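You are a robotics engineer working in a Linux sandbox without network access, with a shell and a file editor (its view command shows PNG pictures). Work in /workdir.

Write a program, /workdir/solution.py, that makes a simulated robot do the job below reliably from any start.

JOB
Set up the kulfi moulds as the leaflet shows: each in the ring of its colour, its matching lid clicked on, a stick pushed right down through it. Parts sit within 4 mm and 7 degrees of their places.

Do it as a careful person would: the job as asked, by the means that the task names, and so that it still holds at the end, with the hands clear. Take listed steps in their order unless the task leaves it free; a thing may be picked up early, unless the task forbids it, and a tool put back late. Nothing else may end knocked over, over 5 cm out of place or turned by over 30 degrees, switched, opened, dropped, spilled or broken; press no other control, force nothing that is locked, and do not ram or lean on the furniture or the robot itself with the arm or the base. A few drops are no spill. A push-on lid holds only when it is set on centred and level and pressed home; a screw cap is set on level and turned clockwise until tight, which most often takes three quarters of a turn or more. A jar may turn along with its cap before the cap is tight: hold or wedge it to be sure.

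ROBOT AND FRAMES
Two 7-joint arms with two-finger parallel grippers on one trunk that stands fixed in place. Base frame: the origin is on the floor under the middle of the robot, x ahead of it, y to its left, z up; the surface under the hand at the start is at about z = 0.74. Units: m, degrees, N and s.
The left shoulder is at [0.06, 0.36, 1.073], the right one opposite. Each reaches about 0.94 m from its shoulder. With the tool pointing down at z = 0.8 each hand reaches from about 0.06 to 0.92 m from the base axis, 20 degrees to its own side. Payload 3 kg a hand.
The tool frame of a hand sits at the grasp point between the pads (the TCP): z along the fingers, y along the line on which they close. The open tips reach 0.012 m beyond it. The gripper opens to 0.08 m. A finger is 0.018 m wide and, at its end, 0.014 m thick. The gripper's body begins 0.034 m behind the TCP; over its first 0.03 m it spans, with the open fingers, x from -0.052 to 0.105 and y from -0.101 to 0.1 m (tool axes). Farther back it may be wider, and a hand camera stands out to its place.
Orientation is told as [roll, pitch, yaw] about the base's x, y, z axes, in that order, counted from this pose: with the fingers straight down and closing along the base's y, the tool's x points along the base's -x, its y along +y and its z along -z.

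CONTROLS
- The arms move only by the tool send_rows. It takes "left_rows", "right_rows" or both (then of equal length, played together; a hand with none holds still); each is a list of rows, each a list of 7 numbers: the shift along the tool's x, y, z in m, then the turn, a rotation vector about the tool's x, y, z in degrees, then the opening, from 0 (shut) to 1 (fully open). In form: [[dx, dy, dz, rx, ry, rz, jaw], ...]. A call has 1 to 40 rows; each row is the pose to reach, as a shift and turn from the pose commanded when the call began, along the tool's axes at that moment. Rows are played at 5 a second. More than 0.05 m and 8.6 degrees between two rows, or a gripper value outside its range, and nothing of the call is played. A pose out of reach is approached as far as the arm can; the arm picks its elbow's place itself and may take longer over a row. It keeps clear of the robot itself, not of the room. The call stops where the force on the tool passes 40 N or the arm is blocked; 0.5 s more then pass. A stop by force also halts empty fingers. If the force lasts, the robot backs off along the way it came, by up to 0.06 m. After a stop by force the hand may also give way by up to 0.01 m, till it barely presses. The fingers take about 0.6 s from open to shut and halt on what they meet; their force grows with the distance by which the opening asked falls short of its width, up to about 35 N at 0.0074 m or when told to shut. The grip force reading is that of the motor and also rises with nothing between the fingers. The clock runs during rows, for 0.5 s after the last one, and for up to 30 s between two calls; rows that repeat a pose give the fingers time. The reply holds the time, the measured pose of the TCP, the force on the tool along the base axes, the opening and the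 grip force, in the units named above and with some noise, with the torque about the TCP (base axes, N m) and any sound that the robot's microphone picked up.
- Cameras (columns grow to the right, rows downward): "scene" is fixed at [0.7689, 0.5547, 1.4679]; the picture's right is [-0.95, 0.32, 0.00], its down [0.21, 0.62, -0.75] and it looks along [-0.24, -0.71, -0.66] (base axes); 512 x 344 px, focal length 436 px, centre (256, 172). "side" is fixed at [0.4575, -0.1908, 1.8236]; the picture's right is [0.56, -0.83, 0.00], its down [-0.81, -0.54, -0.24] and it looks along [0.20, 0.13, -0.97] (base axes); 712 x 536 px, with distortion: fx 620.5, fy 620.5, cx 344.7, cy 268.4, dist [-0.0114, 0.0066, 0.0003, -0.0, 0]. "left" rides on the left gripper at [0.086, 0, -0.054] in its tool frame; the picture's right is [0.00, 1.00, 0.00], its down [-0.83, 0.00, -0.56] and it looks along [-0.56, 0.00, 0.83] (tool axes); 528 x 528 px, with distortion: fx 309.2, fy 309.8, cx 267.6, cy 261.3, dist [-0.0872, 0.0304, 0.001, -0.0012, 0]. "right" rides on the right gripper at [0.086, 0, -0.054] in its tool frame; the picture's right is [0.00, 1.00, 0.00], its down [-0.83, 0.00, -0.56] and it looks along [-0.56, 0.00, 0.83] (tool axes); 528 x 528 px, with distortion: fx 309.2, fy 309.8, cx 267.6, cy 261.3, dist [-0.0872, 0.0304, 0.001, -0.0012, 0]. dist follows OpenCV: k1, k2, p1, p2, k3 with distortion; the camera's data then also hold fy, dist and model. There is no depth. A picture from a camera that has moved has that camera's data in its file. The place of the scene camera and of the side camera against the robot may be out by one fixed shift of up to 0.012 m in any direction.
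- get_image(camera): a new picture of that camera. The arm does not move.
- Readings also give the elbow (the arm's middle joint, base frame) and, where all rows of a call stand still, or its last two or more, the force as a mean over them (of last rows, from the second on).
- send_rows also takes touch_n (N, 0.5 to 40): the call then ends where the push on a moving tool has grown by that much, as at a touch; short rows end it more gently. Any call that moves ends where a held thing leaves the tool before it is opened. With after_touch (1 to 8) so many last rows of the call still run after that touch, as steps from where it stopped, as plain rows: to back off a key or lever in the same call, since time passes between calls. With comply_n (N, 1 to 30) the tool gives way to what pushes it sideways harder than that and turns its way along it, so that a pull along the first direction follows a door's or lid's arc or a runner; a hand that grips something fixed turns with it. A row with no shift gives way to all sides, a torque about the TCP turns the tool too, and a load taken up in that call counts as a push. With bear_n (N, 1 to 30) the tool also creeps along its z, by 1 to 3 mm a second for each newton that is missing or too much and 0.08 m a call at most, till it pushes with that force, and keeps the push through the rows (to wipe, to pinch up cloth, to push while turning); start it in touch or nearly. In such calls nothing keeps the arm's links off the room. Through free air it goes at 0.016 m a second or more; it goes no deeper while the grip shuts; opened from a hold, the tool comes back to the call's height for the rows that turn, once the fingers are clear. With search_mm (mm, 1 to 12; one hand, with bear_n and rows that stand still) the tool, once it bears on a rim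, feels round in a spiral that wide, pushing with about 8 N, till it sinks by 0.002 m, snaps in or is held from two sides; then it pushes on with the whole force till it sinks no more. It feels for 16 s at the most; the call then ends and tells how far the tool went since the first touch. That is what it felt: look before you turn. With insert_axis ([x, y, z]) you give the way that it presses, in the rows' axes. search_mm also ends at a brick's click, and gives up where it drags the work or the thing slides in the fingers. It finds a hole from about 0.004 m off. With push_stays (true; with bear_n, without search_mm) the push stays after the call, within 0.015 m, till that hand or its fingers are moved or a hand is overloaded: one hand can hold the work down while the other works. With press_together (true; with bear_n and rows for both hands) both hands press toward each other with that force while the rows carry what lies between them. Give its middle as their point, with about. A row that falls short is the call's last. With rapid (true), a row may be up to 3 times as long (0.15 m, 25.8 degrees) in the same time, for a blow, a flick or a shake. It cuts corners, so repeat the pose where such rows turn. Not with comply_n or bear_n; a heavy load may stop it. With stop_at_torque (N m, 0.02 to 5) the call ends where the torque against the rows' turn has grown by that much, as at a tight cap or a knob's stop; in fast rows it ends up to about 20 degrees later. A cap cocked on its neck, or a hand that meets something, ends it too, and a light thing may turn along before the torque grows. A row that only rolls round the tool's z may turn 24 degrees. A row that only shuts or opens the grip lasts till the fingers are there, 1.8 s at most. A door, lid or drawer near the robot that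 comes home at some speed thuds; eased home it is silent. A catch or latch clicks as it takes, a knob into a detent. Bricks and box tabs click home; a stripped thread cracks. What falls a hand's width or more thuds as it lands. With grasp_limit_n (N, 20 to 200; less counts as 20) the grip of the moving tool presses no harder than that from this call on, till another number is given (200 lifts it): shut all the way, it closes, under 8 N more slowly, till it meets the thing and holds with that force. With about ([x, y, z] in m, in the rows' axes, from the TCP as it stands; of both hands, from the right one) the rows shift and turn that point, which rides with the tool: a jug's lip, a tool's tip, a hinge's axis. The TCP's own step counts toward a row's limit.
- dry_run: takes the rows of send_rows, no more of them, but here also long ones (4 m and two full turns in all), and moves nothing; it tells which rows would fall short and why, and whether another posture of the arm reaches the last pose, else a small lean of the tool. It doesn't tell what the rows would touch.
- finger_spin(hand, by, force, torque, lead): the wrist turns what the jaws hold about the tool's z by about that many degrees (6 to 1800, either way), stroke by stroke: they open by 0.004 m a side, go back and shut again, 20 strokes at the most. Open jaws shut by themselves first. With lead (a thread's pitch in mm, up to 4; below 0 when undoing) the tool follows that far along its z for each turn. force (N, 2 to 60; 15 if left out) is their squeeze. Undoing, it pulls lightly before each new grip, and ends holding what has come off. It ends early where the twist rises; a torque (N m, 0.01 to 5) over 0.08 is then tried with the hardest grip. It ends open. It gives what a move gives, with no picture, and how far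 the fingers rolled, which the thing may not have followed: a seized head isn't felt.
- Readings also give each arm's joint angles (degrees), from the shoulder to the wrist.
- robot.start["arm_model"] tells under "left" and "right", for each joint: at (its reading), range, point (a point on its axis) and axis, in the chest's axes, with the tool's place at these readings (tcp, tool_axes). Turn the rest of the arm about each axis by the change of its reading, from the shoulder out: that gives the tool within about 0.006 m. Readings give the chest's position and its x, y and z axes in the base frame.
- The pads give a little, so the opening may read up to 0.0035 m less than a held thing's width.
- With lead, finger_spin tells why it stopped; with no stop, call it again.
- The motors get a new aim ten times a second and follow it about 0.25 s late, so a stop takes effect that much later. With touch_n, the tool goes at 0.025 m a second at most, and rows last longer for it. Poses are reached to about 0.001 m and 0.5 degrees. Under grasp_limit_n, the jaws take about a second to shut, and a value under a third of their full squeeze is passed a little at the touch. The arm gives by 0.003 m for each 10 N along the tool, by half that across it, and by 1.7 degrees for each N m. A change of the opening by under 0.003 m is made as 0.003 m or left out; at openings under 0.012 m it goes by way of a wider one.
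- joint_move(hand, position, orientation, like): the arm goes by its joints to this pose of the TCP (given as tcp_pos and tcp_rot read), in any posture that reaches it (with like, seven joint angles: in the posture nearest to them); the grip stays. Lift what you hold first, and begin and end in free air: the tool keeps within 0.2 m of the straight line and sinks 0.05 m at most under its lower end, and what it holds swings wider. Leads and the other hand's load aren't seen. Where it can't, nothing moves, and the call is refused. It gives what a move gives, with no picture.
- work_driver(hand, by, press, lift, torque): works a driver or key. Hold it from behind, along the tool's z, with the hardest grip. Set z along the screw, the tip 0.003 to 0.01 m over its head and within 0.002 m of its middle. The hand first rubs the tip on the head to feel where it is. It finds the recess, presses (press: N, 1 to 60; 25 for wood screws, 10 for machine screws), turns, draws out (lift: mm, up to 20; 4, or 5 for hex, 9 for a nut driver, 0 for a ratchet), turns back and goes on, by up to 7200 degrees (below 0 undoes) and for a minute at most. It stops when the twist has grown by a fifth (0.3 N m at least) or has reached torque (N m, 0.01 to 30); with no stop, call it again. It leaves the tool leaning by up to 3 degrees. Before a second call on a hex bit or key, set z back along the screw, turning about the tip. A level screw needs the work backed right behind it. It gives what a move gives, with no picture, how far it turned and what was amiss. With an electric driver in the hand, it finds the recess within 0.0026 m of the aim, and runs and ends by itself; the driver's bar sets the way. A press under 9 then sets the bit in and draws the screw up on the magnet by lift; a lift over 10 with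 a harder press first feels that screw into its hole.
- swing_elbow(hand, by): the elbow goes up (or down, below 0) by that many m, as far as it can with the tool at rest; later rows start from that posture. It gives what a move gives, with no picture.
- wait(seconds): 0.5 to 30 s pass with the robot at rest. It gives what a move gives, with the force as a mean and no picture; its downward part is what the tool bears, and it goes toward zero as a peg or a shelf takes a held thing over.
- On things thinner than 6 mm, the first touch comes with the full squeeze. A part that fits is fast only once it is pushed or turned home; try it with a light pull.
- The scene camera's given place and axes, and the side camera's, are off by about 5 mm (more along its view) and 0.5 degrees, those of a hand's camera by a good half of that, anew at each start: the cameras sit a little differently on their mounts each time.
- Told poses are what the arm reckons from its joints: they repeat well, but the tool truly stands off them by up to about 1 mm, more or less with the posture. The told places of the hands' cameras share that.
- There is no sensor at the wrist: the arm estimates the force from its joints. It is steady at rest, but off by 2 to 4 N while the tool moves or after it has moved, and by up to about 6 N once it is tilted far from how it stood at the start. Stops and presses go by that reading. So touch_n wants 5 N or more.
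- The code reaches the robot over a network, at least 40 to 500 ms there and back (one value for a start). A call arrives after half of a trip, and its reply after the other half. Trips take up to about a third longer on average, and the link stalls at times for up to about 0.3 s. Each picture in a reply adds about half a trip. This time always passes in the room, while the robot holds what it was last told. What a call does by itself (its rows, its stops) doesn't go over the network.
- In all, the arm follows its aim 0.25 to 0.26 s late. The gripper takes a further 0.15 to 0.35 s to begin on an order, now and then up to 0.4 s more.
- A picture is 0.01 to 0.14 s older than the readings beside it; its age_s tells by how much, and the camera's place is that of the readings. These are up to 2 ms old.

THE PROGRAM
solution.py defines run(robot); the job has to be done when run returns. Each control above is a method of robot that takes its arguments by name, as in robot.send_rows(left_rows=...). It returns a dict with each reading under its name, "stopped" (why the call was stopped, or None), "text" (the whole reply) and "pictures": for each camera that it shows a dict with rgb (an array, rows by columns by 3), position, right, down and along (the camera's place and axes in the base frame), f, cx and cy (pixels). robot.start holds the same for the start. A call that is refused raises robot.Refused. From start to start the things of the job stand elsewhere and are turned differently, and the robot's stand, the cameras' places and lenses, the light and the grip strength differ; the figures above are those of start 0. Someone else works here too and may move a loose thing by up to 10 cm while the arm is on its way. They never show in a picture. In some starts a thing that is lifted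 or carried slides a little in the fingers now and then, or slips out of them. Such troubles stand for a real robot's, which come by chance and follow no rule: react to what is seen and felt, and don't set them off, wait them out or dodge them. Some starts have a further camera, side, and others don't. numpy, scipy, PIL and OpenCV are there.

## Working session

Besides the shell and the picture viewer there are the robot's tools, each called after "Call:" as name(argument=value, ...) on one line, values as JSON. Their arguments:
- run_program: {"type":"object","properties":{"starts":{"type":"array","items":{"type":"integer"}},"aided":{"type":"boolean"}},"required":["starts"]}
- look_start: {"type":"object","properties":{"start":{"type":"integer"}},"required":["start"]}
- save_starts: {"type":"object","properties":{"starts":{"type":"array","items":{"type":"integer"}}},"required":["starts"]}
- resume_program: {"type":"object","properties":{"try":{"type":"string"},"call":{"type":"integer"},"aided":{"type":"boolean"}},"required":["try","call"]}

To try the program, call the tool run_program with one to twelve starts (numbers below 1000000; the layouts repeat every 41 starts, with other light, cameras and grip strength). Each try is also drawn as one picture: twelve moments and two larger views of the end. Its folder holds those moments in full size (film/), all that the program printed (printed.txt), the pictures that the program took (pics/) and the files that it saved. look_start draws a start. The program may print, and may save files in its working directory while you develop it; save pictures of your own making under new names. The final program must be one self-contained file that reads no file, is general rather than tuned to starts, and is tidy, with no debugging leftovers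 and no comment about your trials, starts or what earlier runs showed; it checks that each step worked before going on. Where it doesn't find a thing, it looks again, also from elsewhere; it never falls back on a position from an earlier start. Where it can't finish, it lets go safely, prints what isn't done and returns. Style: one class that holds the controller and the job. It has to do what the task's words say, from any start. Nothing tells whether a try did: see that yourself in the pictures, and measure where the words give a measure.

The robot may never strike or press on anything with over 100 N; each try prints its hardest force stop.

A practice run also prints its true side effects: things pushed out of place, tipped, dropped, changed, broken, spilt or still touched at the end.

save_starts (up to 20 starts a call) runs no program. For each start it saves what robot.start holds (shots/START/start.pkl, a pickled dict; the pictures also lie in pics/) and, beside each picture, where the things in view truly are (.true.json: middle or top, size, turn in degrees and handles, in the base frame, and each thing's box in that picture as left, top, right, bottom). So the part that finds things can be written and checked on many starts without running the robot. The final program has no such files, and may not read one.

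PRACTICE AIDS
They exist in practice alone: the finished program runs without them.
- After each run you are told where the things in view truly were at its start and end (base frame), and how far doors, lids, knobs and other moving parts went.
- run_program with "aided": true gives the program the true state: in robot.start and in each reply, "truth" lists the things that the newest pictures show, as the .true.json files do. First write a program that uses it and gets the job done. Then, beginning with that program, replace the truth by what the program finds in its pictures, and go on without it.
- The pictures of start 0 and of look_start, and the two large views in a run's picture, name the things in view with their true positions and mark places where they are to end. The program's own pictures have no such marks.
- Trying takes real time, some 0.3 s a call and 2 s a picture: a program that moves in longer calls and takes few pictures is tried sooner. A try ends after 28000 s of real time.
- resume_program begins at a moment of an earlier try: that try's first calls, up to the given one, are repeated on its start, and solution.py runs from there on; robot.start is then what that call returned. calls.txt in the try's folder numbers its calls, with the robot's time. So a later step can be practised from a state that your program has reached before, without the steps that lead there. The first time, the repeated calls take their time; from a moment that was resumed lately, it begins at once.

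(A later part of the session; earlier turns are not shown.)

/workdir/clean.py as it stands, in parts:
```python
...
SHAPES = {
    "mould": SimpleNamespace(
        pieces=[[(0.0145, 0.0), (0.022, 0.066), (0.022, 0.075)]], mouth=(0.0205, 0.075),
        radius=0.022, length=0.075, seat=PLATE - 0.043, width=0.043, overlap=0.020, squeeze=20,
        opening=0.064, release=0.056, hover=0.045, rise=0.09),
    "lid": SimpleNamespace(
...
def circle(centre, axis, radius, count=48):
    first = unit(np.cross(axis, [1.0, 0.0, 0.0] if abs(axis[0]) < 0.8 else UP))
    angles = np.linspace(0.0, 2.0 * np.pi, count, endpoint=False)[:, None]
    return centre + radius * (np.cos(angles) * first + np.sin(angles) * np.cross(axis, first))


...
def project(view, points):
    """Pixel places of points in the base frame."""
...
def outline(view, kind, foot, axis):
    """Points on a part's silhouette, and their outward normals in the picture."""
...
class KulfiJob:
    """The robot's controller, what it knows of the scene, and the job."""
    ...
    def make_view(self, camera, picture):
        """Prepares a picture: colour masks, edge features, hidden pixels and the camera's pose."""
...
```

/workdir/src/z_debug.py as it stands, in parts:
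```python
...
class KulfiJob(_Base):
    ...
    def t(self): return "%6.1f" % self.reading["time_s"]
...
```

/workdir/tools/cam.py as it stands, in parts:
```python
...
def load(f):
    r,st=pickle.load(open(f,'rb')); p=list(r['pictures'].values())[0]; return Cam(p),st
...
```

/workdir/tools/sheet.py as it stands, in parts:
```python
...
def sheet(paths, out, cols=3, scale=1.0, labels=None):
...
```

```bash
cd /workdir; grep -n -B14 -A3 "SIGHT yellow ring's mould False" runs/007_start2/printed.txt | cut -c1-220; echo; grep -n -B14 -A3 "slipped" runs/007_start3/printed.txt | cut -c1-220; echo;  grep -n -B14 -A3 "slipped" runs/007_start4/printed.txt | cut -c1-220; for s in 1 2 3 4; do grep GRIP runs/007_start$s/printed.txt | cut -c1-150 > view/g$s.txt; done; cat view/g1.txt view/g2.txt
```

```text
60-  58.3  look 14 left
61-GRIP green ring's mould support 0.76 dfoot [-0.2, -0.1, 0.1] dpitch -0.1 lean 0.0 err [-0.1, -1.2, 0.7] true tilt 1
62-  59.5  send l 3 [0.651, -0.177, 0.8734] [-40.2, 7.4] F [-1.8, -1.6, 1.1] w 0.0415 17.3 q [44.0, 56.0, -3.0, 63.0, 2.0, 54.0, 1.0] foot [0.6497, -0.178, 0.8054]   
63-  63.2  send l 16 [0.6513, -0.1775, 0.8238] [-40.2, 7.4] F [-0.8, -2.9, 1.3] w 0.0415 16.9 q [44.0, 61.0, -2.0, 61.0, 2.0, 50.0, 1.0] foot [0.65, -0.1785, 0.7558] 6.0 STOP stopped in row 15 (left hand): the force on t
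64-  64.7  send l 3 [0.6513, -0.1775, 0.8238] [-40.2, 7.4] F [-0.9, -3.0, 0.9] w 0.0558 0.0 q [44.0, 61.0, -2.0, 61.0, 2.0, 50.0, 1.0]    
65-  66.7  send l 7 [0.6511, -0.1774, 0.8937] [-40.2, 7.4] F [-1.7, -2.7, 1.1] w 0.0558 0.0 q [44.0, 55.0, -2.0, 62.0, 2.0, 56.0, 1.0]    
66-  66.7  look 15 left
67-SITS green ring's mould True support 0.93 [-0.6, 0.5, -0.1] lean 0.9 err [-0.6, -1.0, 0.4] true tilt 0
68-PLAN yellow ring's mould left [0.5838, 0.0977, 0.816, -30.0, 0.0] 0.3s
69-  69.6  send l 10 [0.5836, 0.0982, 0.9155] [-30.0, 0.2] F [-1.6, -2.6, 1.2] w 0.0636 0.1 q [33.0, 18.0, -6.0, 119.0, 3.0, 43.0, -5.0]    
70-  69.6  look 16 left
71-SIGHT yellow ring's mould True loose [0.5836, 0.0975, 0.749] err [-0.4, -0.5, 0.5] true tilt 0
72-  71.5  send l 5 [0.5839, 0.0969, 0.8501] [-30.0, 0.1] F [-1.7, -1.9, 2.0] w 0.0636 0.1 q [34.0, 26.0, -7.0, 120.0, 6.0, 35.0, -7.0]    
73-  71.5  look 17 left
74:SIGHT yellow ring's mould False lost [0.5836, 0.0975, 0.749] err [-56.4, -74.5, 18.5] true tilt 84
75-  CHANGED yellow ring's mould loose -> lost [0.5836, 0.0975, 0.749] [0.5836, 0.0975, 0.749] err [-56.4, -74.5, 18.5] true tilt 84
76-  73.2  send l 2 [0.5839, 0.097, 0.8552] [-30.0, 0.1] F [-0.2, -1.9, 0.2] w 0.0796 0.0 q [34.0, 25.0, -8.0, 120.0, 5.0, 36.0, -7.0]    
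77-  75.9  send l 11 [0.6046, 0.0587, 1.0495] [-61.6, -11.9] F [-1.3, -2.2, 1.0] w 0.0796 0.0 q [34.0, 20.0, -3.0, 93.0, -5.0, 78.0, -30.0]    

172- 189.4  send l 11 [0.7904, 0.2676, 1.0488] [26.3, -12.2] F [1.8, -1.7, 0.3] w 0.0799 0.2 q [9.0, 52.0, -8.0, 40.0, 12.0, 98.0, 30.0]    
173- 189.4  look 39 left
174-PLAN blue ring's mould left [0.8209, 0.2385, 0.8159, -10.0, 0.0] 0.1s
175- 191.9  send l 7 [0.8203, 0.2375, 0.916] [-10.3, 0.1] F [1.0, 0.2, -0.2] w 0.0641 0.0 q [12.0, 51.0, -5.0, 63.0, 4.0, 66.0, -3.0]    
176- 191.9  look 40 left
177-SIGHT blue ring's mould True loose [0.8206, 0.2385, 0.7489] err [0.6, 0.5, 0.4] true tilt 0
178- 193.8  send l 5 [0.821, 0.2393, 0.8499] [-9.8, 0.0] F [-1.0, -0.5, -0.1] w 0.0641 0.0 q [12.0, 57.0, -4.0, 64.0, 4.0, 60.0, -3.0]    
179- 193.8  look 41 left
180-SIGHT blue ring's mould True loose [0.8207, 0.2383, 0.749] err [0.7, 0.3, 0.5] true tilt 0
181- 196.6  send l 9 [0.8206, 0.2384, 0.8163] [-9.8, 0.0] F [0.0, -1.0, 1.0] w 0.0641 0.0 q [12.0, 60.0, -4.0, 63.0, 4.0, 58.0, -2.0]  8.0  
182- 199.5  send l 5 [0.8208, 0.2384, 0.8169] [-9.8, 0.0] F [0.0, -0.5, 4.3] w 0.0418 18.7 q [12.0, 60.0, -4.0, 63.0, 4.0, 58.0, -2.0]    
183- 200.9  send l 4 [0.8205, 0.2384, 0.8311] [-9.8, 0.0] F [-1.3, -1.0, -2.4] w 0.0418 18.2 q [12.0, 58.0, -4.0, 64.0, 4.0, 58.0, -2.0] foot [0.8204, 0.2384, 0.7632]   
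184- 202.6  send l 5 [0.8206, 0.2379, 0.9163] [-9.8, 0.0] F [1.2, -2.5, -2.7] w 0.0418 18.7 q [13.0, 52.0, -7.0, 63.0, 6.0, 66.0, -3.0] foot [0.8205, 0.2379, 0.8484]   
185- 204.9  send l 12 [0.6778, 0.1013, 0.9158] [-28.0, 0.1] F [1.0, -1.1, 0.4] w 0.0184 0.0 q [24.0, 31.0, -2.0, 99.0, 1.0, 50.0, -6.0]   STOP stopped in row 7 (left hand): the held thing left the tool; the commanded pos
186:Setback with the blue ring's mould: it slipped out of the fingers
187- 206.8  send l 6 [0.7006, 0.0644, 1.0486] [-57.6, -12.0] F [-0.5, -1.3, 0.5] w 0.0797 0.0 q [25.0, 39.0, 2.0, 63.0, -8.0, 88.0, -30.0]    
188- 206.8  look 42 left
189- 209.9  send l 11 [0.7211, 0.1106, 1.0488] [12.3, -12.0] F [2.0, 0.2, -0.9] w 0.0797 0.0 q [22.0, 39.0, -5.0, 63.0, 9.0, 89.0, 29.0]    

45-PLAN green ring's mould left [0.7199, 0.3399, 0.816, 0.0, 0.0] 0.2s
46-  46.1  send l 9 [0.7196, 0.3403, 0.9165] [-0.1, 0.1] F [0.4, 0.3, 3.3] w 0.0641 0.0 q [15.0, 30.0, -15.0, 101.0, 10.0, 50.0, -4.0]    
47-  46.1  look 11 left
48-SIGHT green ring's mould True loose [0.7198, 0.3391, 0.7489] err [0.8, 0.1, 0.4] true tilt 0
49-  CHANGED purple ring's mould lost -> loose None [0.6817, 0.2342, 0.7488] err [0.7, -0.8, 0.3] true tilt 0
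50-  48.1  send l 5 [0.7201, 0.3389, 0.8494] [-0.1, -0.0] F [-0.5, 0.5, 1.7] w 0.0641 0.1 q [14.0, 36.0, -14.0, 101.0, 12.0, 44.0, -5.0]    
51-  48.1  look 12 left
52-SIGHT green ring's mould True loose [0.7202, 0.339, 0.7492] err [1.2, 0.0, 0.7] true tilt 0
53-  50.9  send l 9 [0.72, 0.3381, 0.816] [-0.1, -0.0] F [-0.6, -0.1, 3.0] w 0.0641 0.1 q [14.0, 40.0, -13.0, 101.0, 12.0, 40.0, -6.0]  8.0  
54-  53.5  send l 5 [0.7202, 0.3384, 0.8165] [-0.1, -0.1] F [-0.8, -1.0, 2.6] w 0.0418 17.1 q [13.0, 40.0, -12.0, 101.0, 12.0, 41.0, -6.0]    
55-  54.9  send l 4 [0.7205, 0.3383, 0.8309] [-0.1, -0.1] F [-0.9, 1.2, -0.3] w 0.0418 18.2 q [13.0, 38.0, -13.0, 101.0, 12.0, 42.0, -6.0] foot [0.7205, 0.3381, 0.7636]   
56-  56.3  send l 5 [0.7199, 0.3387, 0.9014] [-0.1, -0.0] F [-1.8, -0.9, 1.8] w 0.0252 0.0 q [14.0, 31.0, -14.0, 101.0, 10.0, 48.0, -4.0] foot [0.72, 0.3385, 0.8341]  STOP stopped in row 4 (left hand): the held thing lef
57-Setback with the green ring's mould: the arm was stopped on its way
58-  57.4  send l 2 [0.7198, 0.3385, 0.9089] [-0.1, 0.2] F [-1.2, 0.3, 1.8] w 0.0 0.1 q [14.0, 30.0, -14.0, 101.0, 10.0, 49.0, -4.0]    
59:Setback with the green ring's mould: it slipped out of the fingers
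60-  59.4  send l 7 [0.7559, 0.3113, 1.0498] [-36.9, -12.1] F [0.1, 1.2, 0.7] w 0.0795 0.1 q [12.0, 37.0, -9.0, 67.0, -1.0, 87.0, -33.0]    
61-  59.4  look 13 left
62-  62.4  send l 11 [0.7563, 0.3622, 1.0483] [33.2, -12.1] F [-2.1, 0.5, 1.3] w 0.0795 0.1 q [9.0, 38.0, -17.0, 67.0, 16.0, 88.0, 26.0]    
GRIP green ring's mould support 0.76 dfoot [0.3, -0.6, -0.7] dpitch 0.4 lean 0.5 err [1.9, 0.6, 1.0] true tilt 1
GRIP green ring's mould support 0.76 dfoot [-0.2, 0.0, 0.2] dpitch 0.1 lean 0.4 err [2.0, 0.5, 0.2] true tilt 1
GRIP yellow ring's mould support 0.72 dfoot [-0.1, 1.7, -0.6] dpitch 0.4 lean 0.0 err [1.8, 1.0, 0.5] true tilt 1
GRIP yellow ring's mould support 0.74 dfoot [0.0, 0.1, -0.0] dpitch -0.0 lean 0.0 err [2.0, 1.9, 0.7] true tilt 1
GRIP red ring's mould support 0.75 dfoot [0.0, -0.6, -0.6] dpitch 0.0 lean 0.8 err [1.2, 1.0, 0.2] true tilt 1
GRIP red ring's mould support 0.72 dfoot [-0.2, 0.1, 0.1] dpitch 0.0 lean 0.7 err [1.1, 0.2, 0.5] true tilt 1
GRIP purple ring's mould support 0.74 dfoot [0.1, 0.3, -0.4] dpitch -0.2 lean 0.0 err [1.6, 0.6, 0.5] true tilt 0
GRIP purple ring's mould support 0.81 dfoot [-0.0, 0.1, 0.1] dpitch 0.7 lean 0.9 err [2.5, 1.0, -0.0] true tilt 0
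GRIP pink ring's mould support 0.81 dfoot [-0.5, 1.7, -0.2] dpitch 0.2 lean 0.0 err [2.1, 1.8, 0.7] true tilt 1
GRIP pink ring's mould support 0.84 dfoot [0.0, -0.0, -0.1] dpitch 0.0 lean 0.0 err [2.4, 1.6, 0.4] true tilt 1
GRIP blue ring's mould support 0.81 dfoot [0.3, 0.6, -0.5] dpitch 0.7 lean 1.1 err [1.6, 1.1, 0.2] true tilt 0
GRIP blue ring's mould support 0.82 dfoot [-0.1, -0.0, 0.1] dpitch 0.1 lean 0.8 err [1.8, 1.2, -0.1] true tilt 1
GRIP green ring's lid support 0.91 dfoot [0.1, -0.3, -0.3] dpitch 0.3 lean 0.0 err [0.0, 0.6, 0.7] true tilt 0
GRIP green ring's lid support 0.88 dfoot [0.3, -0.0, -0.1] dpitch 0.3 lean 0.0 err [0.3, 0.5, 1.2] true tilt 1
GRIP yellow ring's lid support 0.77 dfoot [0.2, -0.1, -0.2] dpitch 0.4 lean 0.2 err [0.4, 0.5, 1.1] true tilt 0
GRIP yellow ring's lid support 0.81 dfoot [-0.1, 0.0, -0.1] dpitch -0.3 lean 0.0 err [-0.2, 0.2, 1.2] true tilt 1
GRIP red ring's lid support 0.92 dfoot [-0.2, -0.3, -0.4] dpitch -0.1 lean 0.7 err [0.3, 0.6, 1.0] true tilt 0
GRIP red ring's lid support 0.88 dfoot [0.3, 0.1, -0.1] dpitch 0.2 lean 0.4 err [0.6, 0.1, 0.6] true tilt 0
GRIP purple ring's lid support 0.77 dfoot [0.3, -0.3, -0.3] dpitch 0.2 lean 0.0 (no truth)
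GRIP purple ring's lid support 0.67 dfoot [0.2, -0.0, 0.1] dpitch 0.6 lean 0.4 (no truth)
GRIP pink ring's lid support 0.84 dfoot [0.6, -0.1, -0.1] dpitch 0.6 lean 0.7 (no truth)
GRIP pink ring's lid support 0.66 dfoot [0.9, -0.1, -0.9] dpitch -0.7 lean 1.2 (no truth)
GRIP blue ring's lid support 0.77 dfoot [0.0, -0.3, -0.2] dpitch 0.3 lean 0.8 err [0.7, -0.0, 1.1] true tilt 0
GRIP blue ring's lid support 0.71 dfoot [0.1, 0.0, 0.0] dpitch 0.2 lean 1.1 err [0.3, 0.3, 0.6] true tilt 0
GRIP green ring's mould support 0.77 dfoot [0.0, -1.5, -0.6] dpitch 0.1 lean 0.0 err [-0.8, -1.5, 0.9] true tilt 1
GRIP green ring's mould support 0.76 dfoot [-0.2, -0.1, 0.1] dpitch -0.1 lean 0.0 err [-0.1, -1.2, 0.7] true tilt 1
GRIP red ring's mould support 0.81 dfoot [-0.4, -0.2, -0.0] dpitch 0.5 lean 0.0 err [-0.5, -0.9, 0.5] true tilt 0
GRIP red ring's mould support 0.76 dfoot [-0.1, -0.1, 0.1] dpitch 0.1 lean 0.0 err [0.4, -1.1, 0.1] true tilt 1
GRIP purple ring's mould support 0.70 dfoot [-0.2, -1.0, -0.6] dpitch -0.2 lean 0.0 err [-0.2, -0.9, 0.3] true tilt 1
GRIP purple ring's mould support 0.79 dfoot [0.1, -0.2, 0.1] dpitch 0.8 lean 0.0 err [0.0, -0.7, 0.5] true tilt 1
GRIP pink ring's mould support 0.81 dfoot [0.3, -1.3, -0.5] dpitch 0.4 lean 0.5 err [-0.6, -0.3, 0.6] true tilt 1
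GRIP pink ring's mould support 0.80 dfoot [0.0, -0.0, -0.1] dpitch -0.1 lean 0.0 err [-0.4, -0.8, 0.8] true tilt 1
GRIP blue ring's mould support 0.79 dfoot [-0.4, 0.7, -0.6] dpitch 0.2 lean 0.0 err [-0.6, 0.4, 1.2] true tilt 1
GRIP blue ring's mould support 0.78 dfoot [-0.0, -0.0, 0.0] dpitch 0.0 lean 0.0 err [-0.2, 0.2, 0.4] true tilt 1
GRIP green ring's lid support 0.83 dfoot [0.3, 0.4, 3.2] dpitch -0.1 lean 1.0 err [0.8, 0.6, 1.2] true tilt 0
GRIP green ring's lid support 0.85 dfoot [0.2, 0.1, -0.1] dpitch 0.0 lean 0.8 err [0.5, 0.7, 0.9] true tilt 0
GRIP red ring's lid support 0.91 dfoot [0.2, 0.4, -0.1] dpitch -0.2 lean 0.8 err [0.1, 1.1, 0.1] true tilt 0
GRIP red ring's lid support 0.75 dfoot [0.3, 0.1, -0.2] dpitch 0.0 lean 0.0 err [-0.1, 0.9, 1.2] true tilt 0
GRIP purple ring's lid support 0.76 dfoot [0.4, 0.5, -0.3] dpitch 0.1 lean 0.0 (no truth)
GRIP purple ring's lid support 0.78 dfoot [0.1, 0.1, -0.1] dpitch 0.1 lean 0.5 (no truth)
GRIP pink ring's lid support 0.85 dfoot [0.5, 0.6, -0.4] dpitch 0.2 lean 0.7 (no truth)
GRIP pink ring's lid support 0.78 dfoot [-0.0, 0.1, -0.5] dpitch -1.2 lean 1.6 (no truth)
GRIP pink ring's lid support 0.82 dfoot [-0.1, -0.0, 0.1] dpitch -0.2 lean 0.6 (no truth)
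GRIP blue ring's lid support 0.65 dfoot [0.1, 0.5, -0.3] dpitch -0.0 lean 0.3 err [-0.0, 1.0, 0.5] true tilt 0
GRIP blue ring's lid support 0.66 dfoot [0.1, 0.0, -0.0] dpitch 0.1 lean 0.0 err [-0.2, 1.8, 0.5] true tilt 0
GRIP green ring's stick support 0.71 dfoot [2.1, 0.4, -0.7] dpitch 1.1 lean 1.4 err [-1.1, 0.5, 0.2] true tilt 0
GRIP green ring's stick support 0.80 dfoot [-2.7, 0.0, -0.0] dpitch -1.4 lean 1.6 err [0.6, 0.8, 0.1] true tilt 1
GRIP green ring's stick support 0.82 dfoot [0.2, -0.1, -0.1] dpitch 0.0 lean 0.0 err [0.4, 0.7, 0.7] true tilt 0
GRIP red ring's stick support 0.67 dfoot [2.7, 0.3, -0.3] dpitch 1.4 lean 1.5 err [-1.3, 0.2, 0.6] true tilt 0
GRIP red ring's stick support 0.85 dfoot [-3.7, -0.0, -0.2] dpitch -1.7 lean 1.1 err [-0.2, 1.4, 0.7] true tilt 1
GRIP red ring's stick support 0.90 dfoot [0.0, -0.0, 0.2] dpitch 0.1 lean 0.0 err [0.1, 1.4, -0.1] true tilt 0
GRIP purple ring's stick support 0.91 dfoot [1.3, 0.1, 0.8] dpitch 0.6 lean 0.0 err [-0.8, 0.9, 5.1] true tilt 0
GRIP purple ring's stick support 0.94 dfoot [0.1, 0.1, 0.2] dpitch 0.1 lean 0.0 err [-0.6, 0.4, 5.5] true tilt 1
GRIP purple ring's stick support 0.14 dfoot [0.0, 0.0, 0.0] dpitch 0.0 lean 0.0 err [0.8, 0.9, 5.6] true tilt 1
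GRIP purple ring's stick support 0.15 dfoot [0.0, 0.0, 0.0] dpitch 0.0 lean 0.0 err [1.0, 0.5, 5.5] true tilt 1
GRIP purple ring's stick support 0.16 dfoot [0.0, 0.0, 0.0] dpitch 0.0 lean 0.0 err [0.9, 0.9, 5.5] true tilt 0
GRIP purple ring's stick support 0.14 dfoot [0.0, 0.0, 0.0] dpitch 0.0 lean 0.0 err [0.2, 1.2, 5.3] true tilt 1
```

```bash
cd /workdir; cat view/g3.txt view/g4.txt
```

```text
GRIP green ring's mould support 0.83 dfoot [0.4, 0.1, -0.6] dpitch 0.9 lean 0.0 err [1.2, -0.1, -0.0] true tilt 1
GRIP green ring's mould support 0.83 dfoot [-0.2, 0.1, 0.1] dpitch 0.0 lean 0.0 err [1.4, -0.4, -0.2] true tilt 0
GRIP yellow ring's mould support 0.78 dfoot [0.1, -0.8, -0.8] dpitch 0.1 lean 0.0 err [0.6, 0.1, 0.2] true tilt 1
GRIP yellow ring's mould support 0.78 dfoot [-0.1, -0.0, 0.1] dpitch 0.1 lean 0.0 err [0.8, -0.5, -0.1] true tilt 1
GRIP red ring's mould support 0.75 dfoot [0.2, -0.7, -0.9] dpitch 0.3 lean 0.0 err [0.4, -0.6, 0.3] true tilt 1
GRIP red ring's mould support 0.72 dfoot [-0.1, 0.0, 0.1] dpitch 0.1 lean 0.7 err [0.6, -0.7, 0.1] true tilt 1
GRIP purple ring's mould support 0.75 dfoot [-0.4, -0.6, -0.3] dpitch 0.5 lean 0.9 err [0.7, -0.3, 0.9] true tilt 1
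GRIP purple ring's mould support 0.79 dfoot [-0.1, -0.0, 0.0] dpitch -0.0 lean 0.2 err [1.2, -0.2, 0.4] true tilt 1
GRIP pink ring's mould support 0.76 dfoot [0.1, 1.0, -0.4] dpitch -0.1 lean 0.0 err [0.5, 0.7, 0.8] true tilt 1
GRIP pink ring's mould support 0.78 dfoot [0.1, 0.1, 0.0] dpitch 0.6 lean 0.0 err [0.9, 0.2, 1.1] true tilt 1
GRIP green ring's lid support 0.94 dfoot [-0.1, -0.4, -0.3] dpitch -0.4 lean 0.0 err [0.9, 0.1, 0.6] true tilt 0
GRIP green ring's lid support 0.84 dfoot [0.0, -0.0, -0.1] dpitch -0.1 lean 0.0 err [1.4, 0.3, 0.9] true tilt 0
GRIP yellow ring's lid support 0.80 dfoot [0.2, -0.3, -0.2] dpitch -0.2 lean 1.0 err [1.1, 0.9, 0.6] true tilt 0
GRIP yellow ring's lid support 0.82 dfoot [0.1, -0.1, -0.1] dpitch -0.3 lean 0.8 err [0.1, 0.3, 0.4] true tilt 0
GRIP red ring's lid support 0.84 dfoot [0.4, -0.4, -0.3] dpitch -0.4 lean 0.1 err [0.4, 0.4, 1.3] true tilt 0
GRIP red ring's lid support 0.75 dfoot [0.1, 0.0, -0.1] dpitch -0.0 lean 0.0 err [0.4, 0.2, 0.8] true tilt 0
GRIP purple ring's lid support 0.94 dfoot [0.2, -0.5, 6.7] dpitch -0.6 lean 0.4 (no truth)
GRIP purple ring's lid support 0.86 dfoot [0.0, 0.0, -0.0] dpitch -0.1 lean 0.0 (no truth)
GRIP pink ring's lid support 0.82 dfoot [0.5, -0.4, -0.2] dpitch -0.1 lean 0.0 (no truth)
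GRIP pink ring's lid support 0.82 dfoot [0.2, -0.1, -0.3] dpitch -0.3 lean 0.0 (no truth)
GRIP green ring's stick support 0.79 dfoot [1.4, -0.2, -1.1] dpitch 0.7 lean 0.0 err [-0.8, -0.3, 22.8] true tilt 1
GRIP green ring's stick support 0.73 dfoot [5.2, 0.6, 0.5] dpitch 2.5 lean 2.4 err [-0.8, -0.7, 22.3] true tilt 1
GRIP green ring's stick support 0.77 dfoot [2.5, -0.1, -0.1] dpitch 1.2 lean 0.0 err [-1.5, -0.9, 22.2] true tilt 1
GRIP green ring's stick support 0.79 dfoot [3.3, 0.1, 0.2] dpitch 1.6 lean 1.2 err [-1.5, -0.9, 21.6] true tilt 1
GRIP green ring's stick support 0.80 dfoot [3.8, 0.0, -2.2] dpitch 1.9 lean 1.0 err [-2.1, -1.1, 23.3] true tilt 1
GRIP green ring's stick support 0.85 dfoot [2.6, 0.3, -3.7] dpitch 1.4 lean 0.7 err [-4.0, -2.2, 26.3] true tilt 1
GRIP green ring's stick support 0.77 dfoot [3.8, 0.3, -2.4] dpitch 1.9 lean 0.8 err [-4.4, -1.9, 27.6] true tilt 1
GRIP green ring's stick support 0.79 dfoot [3.4, 0.2, -1.8] dpitch 1.8 lean 0.8 err [-5.1, -1.8, 28.4] true tilt 1
GRIP green ring's stick support 0.75 dfoot [4.0, 0.1, -3.8] dpitch 2.2 lean 2.1 err [-6.3, -2.9, 32.0] true tilt 1
GRIP yellow ring's mould support 0.76 dfoot [0.6, 0.4, -0.3] dpitch 0.4 lean 0.0 err [1.3, -0.3, 0.6] true tilt 1
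GRIP yellow ring's mould support 0.74 dfoot [-0.1, 0.0, 0.2] dpitch 0.1 lean 0.0 err [1.3, -0.6, -0.0] true tilt 1
GRIP red ring's mould support 0.66 dfoot [0.2, 0.8, -0.8] dpitch 0.2 lean 0.0 err [1.2, -0.4, 0.6] true tilt 1
GRIP red ring's mould support 0.72 dfoot [-0.1, -0.0, 0.1] dpitch 0.0 lean 0.0 err [1.1, -0.5, 1.2] true tilt 1
GRIP purple ring's mould support 0.74 dfoot [0.4, -0.1, -0.9] dpitch 0.6 lean 1.1 err [1.4, -0.6, 0.4] true tilt 1
GRIP purple ring's mould support 0.82 dfoot [-0.0, -0.1, 0.1] dpitch 0.1 lean 0.2 err [1.1, -0.5, 0.9] true tilt 1
GRIP pink ring's mould support 0.78 dfoot [-0.0, 0.3, -0.6] dpitch 0.3 lean 0.0 err [1.2, -0.5, 0.6] true tilt 2
GRIP pink ring's mould support 0.79 dfoot [-0.1, 0.0, 0.0] dpitch -0.0 lean 0.0 err [1.2, -0.6, 0.4] true tilt 2
GRIP blue ring's mould support 0.67 dfoot [0.3, -0.3, -0.6] dpitch 0.4 lean 0.7 err [0.7, -0.9, 0.5] true tilt 0
GRIP blue ring's mould support 0.81 dfoot [-0.0, -0.1, -0.0] dpitch -0.1 lean 0.0 err [1.3, -0.0, 0.3] true tilt 1
GRIP red ring's lid support 0.99 dfoot [0.2, 0.1, -0.3] dpitch -0.7 lean 0.8 err [-0.0, -0.1, 0.4] true tilt 0
GRIP red ring's lid support 0.90 dfoot [0.0, 0.1, 0.1] dpitch 0.0 lean 0.0 err [0.0, 0.7, 0.7] true tilt 0
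GRIP purple ring's lid support 0.94 dfoot [0.2, 0.2, -0.1] dpitch -0.5 lean 0.0 (no truth)
GRIP purple ring's lid support 0.88 dfoot [-0.0, 0.0, -0.0] dpitch -0.2 lean 0.0 (no truth)
GRIP pink ring's lid support 0.90 dfoot [-0.2, 0.2, -0.0] dpitch -0.5 lean 0.0 (no truth)
GRIP pink ring's lid support 0.90 dfoot [0.2, 0.1, -0.2] dpitch -0.2 lean 0.0 (no truth)
GRIP blue ring's lid support 0.81 dfoot [-0.1, 0.2, -0.5] dpitch -0.7 lean 0.0 err [-0.2, -0.2, 0.5] true tilt 0
GRIP blue ring's lid support 0.79 dfoot [0.1, 0.1, -0.0] dpitch 0.0 lean 0.0 err [-0.7, 0.3, 0.5] true tilt 1
GRIP red ring's stick support 0.93 dfoot [-0.9, 0.3, -0.4] dpitch -0.4 lean 0.0 err [-0.2, 0.3, 0.4] true tilt 0
GRIP red ring's stick support 0.93 dfoot [0.0, -0.0, 0.1] dpitch 0.0 lean 0.0 err [-0.4, 0.3, 1.1] true tilt 0
GRIP purple ring's stick support 0.81 dfoot [0.7, -1.1, -1.0] dpitch 0.4 lean 1.1 err [1.0, -1.3, 1.3] true tilt 0
GRIP purple ring's stick support 0.88 dfoot [0.1, 0.0, 0.0] dpitch 0.1 lean 0.0 err [1.6, -1.2, 0.8] true tilt 0
GRIP blue ring's stick support 0.76 dfoot [0.7, -1.0, -1.2] dpitch 0.4 lean 0.0 err [1.8, -1.1, 0.7] true tilt 0
GRIP blue ring's stick support 0.80 dfoot [-0.0, 0.1, -0.1] dpitch -0.0 lean 0.0 err [2.1, -0.5, 1.3] true tilt 1
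```

```bash
cd /workdir; grep -B1 "GRIP.*stick" runs/007_start2/printed.txt | grep look | head -9 | tr '\n' ' '; grep -B1 "GRIP.*stick" runs/007_start3/printed.txt | grep look | head -4| tr '\n' ' '; grep -B1 "GRIP.*stick" runs/007_start4/printed.txt | grep look| tr '\n' ' '; cat > tools/crops.py <<'E'
import sys,pickle,cv2,numpy as np
sys.path.insert(0,'tools'); from sheet import sheet
x0,x1,y0,y1=map(int,sys.argv[1].split(',')); ims=[];labs=[]
for a in sys.argv[4:]:
    run,ns=a.split(':')
    for n in ns.split(','):
        ims.append(cv2.cvtColor(pickle.load(open(f'runs/{run}/look_{int(n):03d}.pkl','rb'))['picture']['rgb'],cv2.COLOR_RGB2BGR)[y0:y1,x0:x1]); labs.append(f'{run[-7:]} {n}')
sheet(ims,'view/looks.png',int(sys.argv[2]),float(sys.argv[3]),labs)
E
```

```text
 369.4  look 72 right  370.9  look 73 right  371.9  look 74 right  399.8  look 78 right  401.3  look 79 right  402.3  look 80 right  432.0  look 84 right  433.4  look 85 right  454.3  look 86 right  421.4  look 78 right  423.1  look 79 right  424.5  look 80 right  425.8  look 81 right  377.4  look 73 right  379.0  look 74 right  417.5  look 78 left  419.1  look 79 left  453.6  look 83 left  455.2  look 84 left 
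```

```bash
cd /workdir; python3 tools/crops.py 208,328,130,490 7 1.9 007_start2:72,73,84,85 007_start3:78,79 007_start4:73,74,78,79,83,84
```

```text
(no output)
```

View /workdir/view/looks.png

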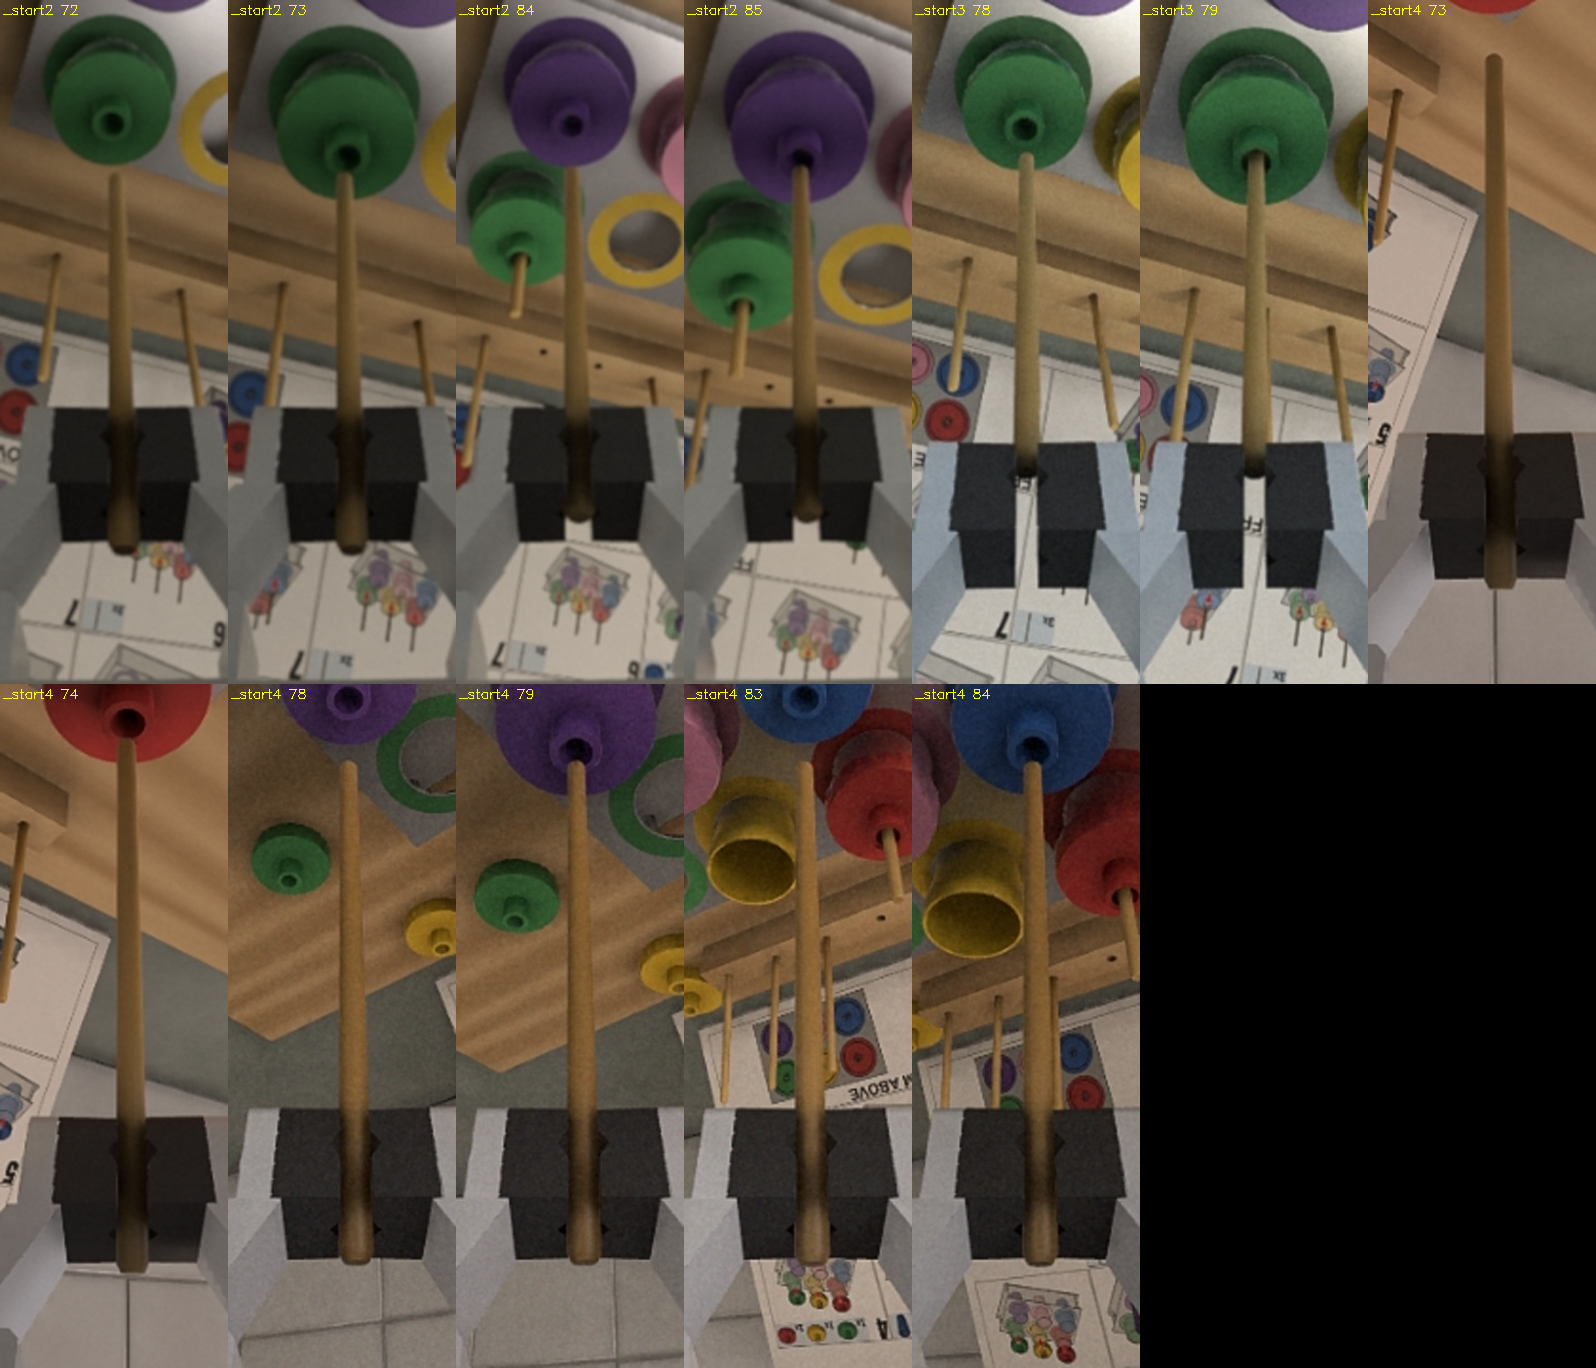

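```bash
cd /workdir; cat > tools/off.py <<'E'
import sys,pickle,json,time,glob,os,copy
sys.path.insert(0,'/workdir/tools'); from sheet import sheet
exec(open('/workdir/clean.py').read())
def load(run,n):
    d=pickle.load(open(f'/workdir/runs/{run}/look_{n:03d}.pkl','rb'))
    job=KulfiJob.__new__(KulfiJob); vars(job).update(d['job']); job.reading=d['reading']
    view=job.make_view(d['camera'],d['picture']); view.rgb=d['picture']['rgb']; view.truth=d['truth']
    return job,view
def bgr(view): return cv2.cvtColor(view.rgb,cv2.COLOR_RGB2BGR)
def grey(m): return cv2.cvtColor(np.clip(m*255,0,255).astype(np.uint8),cv2.COLOR_GRAY2BGR)
def draw(im,view,part,col=(255,255,255)):
    for q in project(view,outline(view,part.kind,part.foot,part.axis)[0]): cv2.circle(im,tuple(np.round(q*4).astype(int)),2,col,-1,cv2.LINE_AA,2)
    return im
def tname(part): return {"mould": part.colour + " mould", "lid": part.colour + " mould lid", "stick": "bamboo stick"}[part.kind]
def terr(part,truth):
    mid=part.foot+part.axis*SHAPES[part.kind].length/2; c=[t for t in truth if t['name']==tname(part)]
    if not c: return None
    return min((mid-t['centre'] for t in c),key=np.linalg.norm)*1000
E
cat > /tmp/a.py <<'E'
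exec(open('/workdir/tools/off.py').read())
ims=[]
for run in ('007_start1','007_start3','007_start4'):
    for n in (4,9):
        job,v=load(run,n); ims+= [bgr(v),grey(v.masks['bamboo'])]; print(run,n,job.balance)
sheet(ims,'view/looks.png',4,0.75)
E
python3 /tmp/a.py
```

```text
007_start1 4 {'left': array([1.02370286, 1.        , 0.98096476]), 'right': array([1.04421671, 1.        , 0.94349326])}
007_start1 9 {'left': array([1.02370286, 1.        , 0.98096476]), 'right': array([1.04421671, 1.        , 0.94349326])}
007_start3 4 {'left': array([1.00634083, 1.        , 1.02654434]), 'right': array([1.03918948, 1.        , 1.00186887])}
007_start3 9 {'left': array([1.00634083, 1.        , 1.02654434]), 'right': array([1.03918948, 1.        , 1.00186887])}
007_start4 4 {'left': array([0.95135643, 1.        , 1.0647621 ]), 'right': array([0.93910154, 1.        , 1.03247456])}
007_start4 9 {'left': array([0.95135643, 1.        , 1.0647621 ]), 'right': array([0.93910154, 1.        , 1.03247456])}
```

View /workdir/view/looks.png

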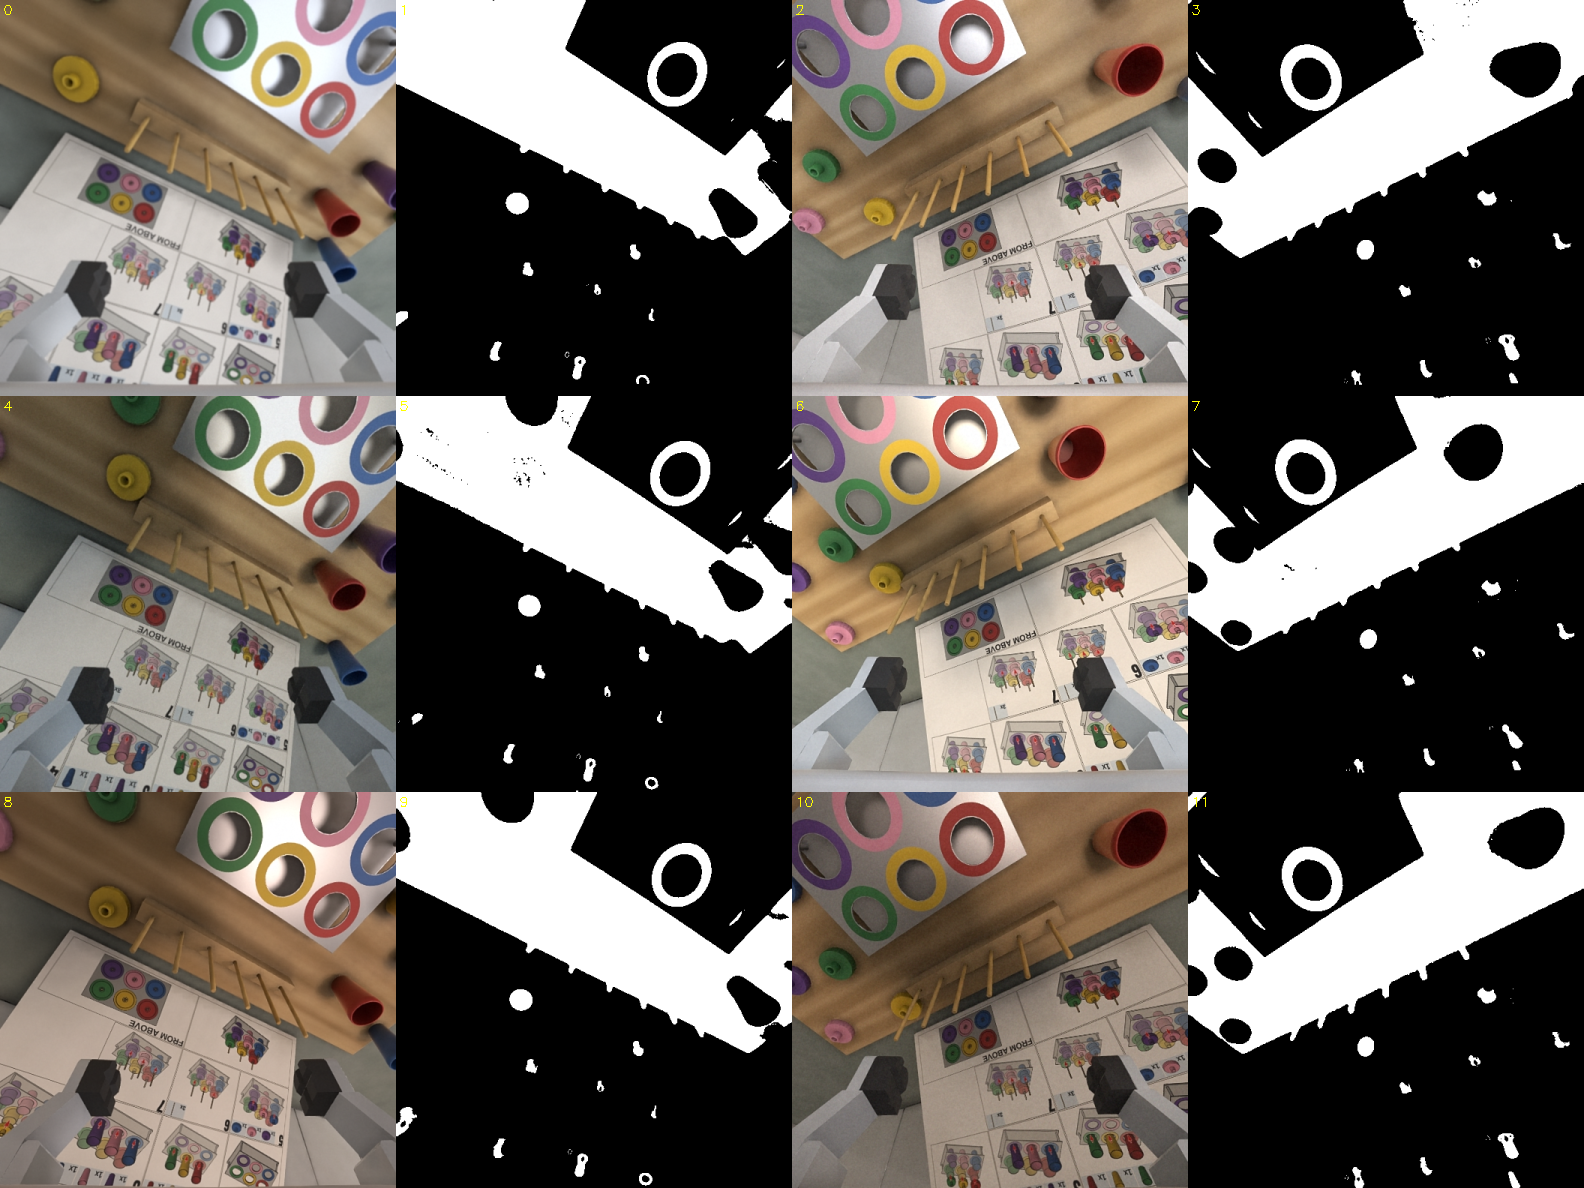

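```bash
cd /workdir; cat > /tmp/a.py <<'E'
exec(open('/workdir/tools/off.py').read())
ims=[]
def thin(v):
    f=np.clip(v.features+np.float32([80,80,0]),0,255).astype(np.uint8)
    d=np.linalg.norm(f.astype(np.float32)-cv2.medianBlur(f,21),axis=2)
    return np.clip((d-2)/10,0,1)*v.masks['bamboo']
for run in ('007_start1','007_start3','007_start4'):
    for n in (4,9,10,2):
        job,v=load(run,n); ims+= [grey(thin(v))]
sheet(ims,'view/looks.png',4,0.75)
E
python3 /tmp/a.py
```

```text
(no output)
```

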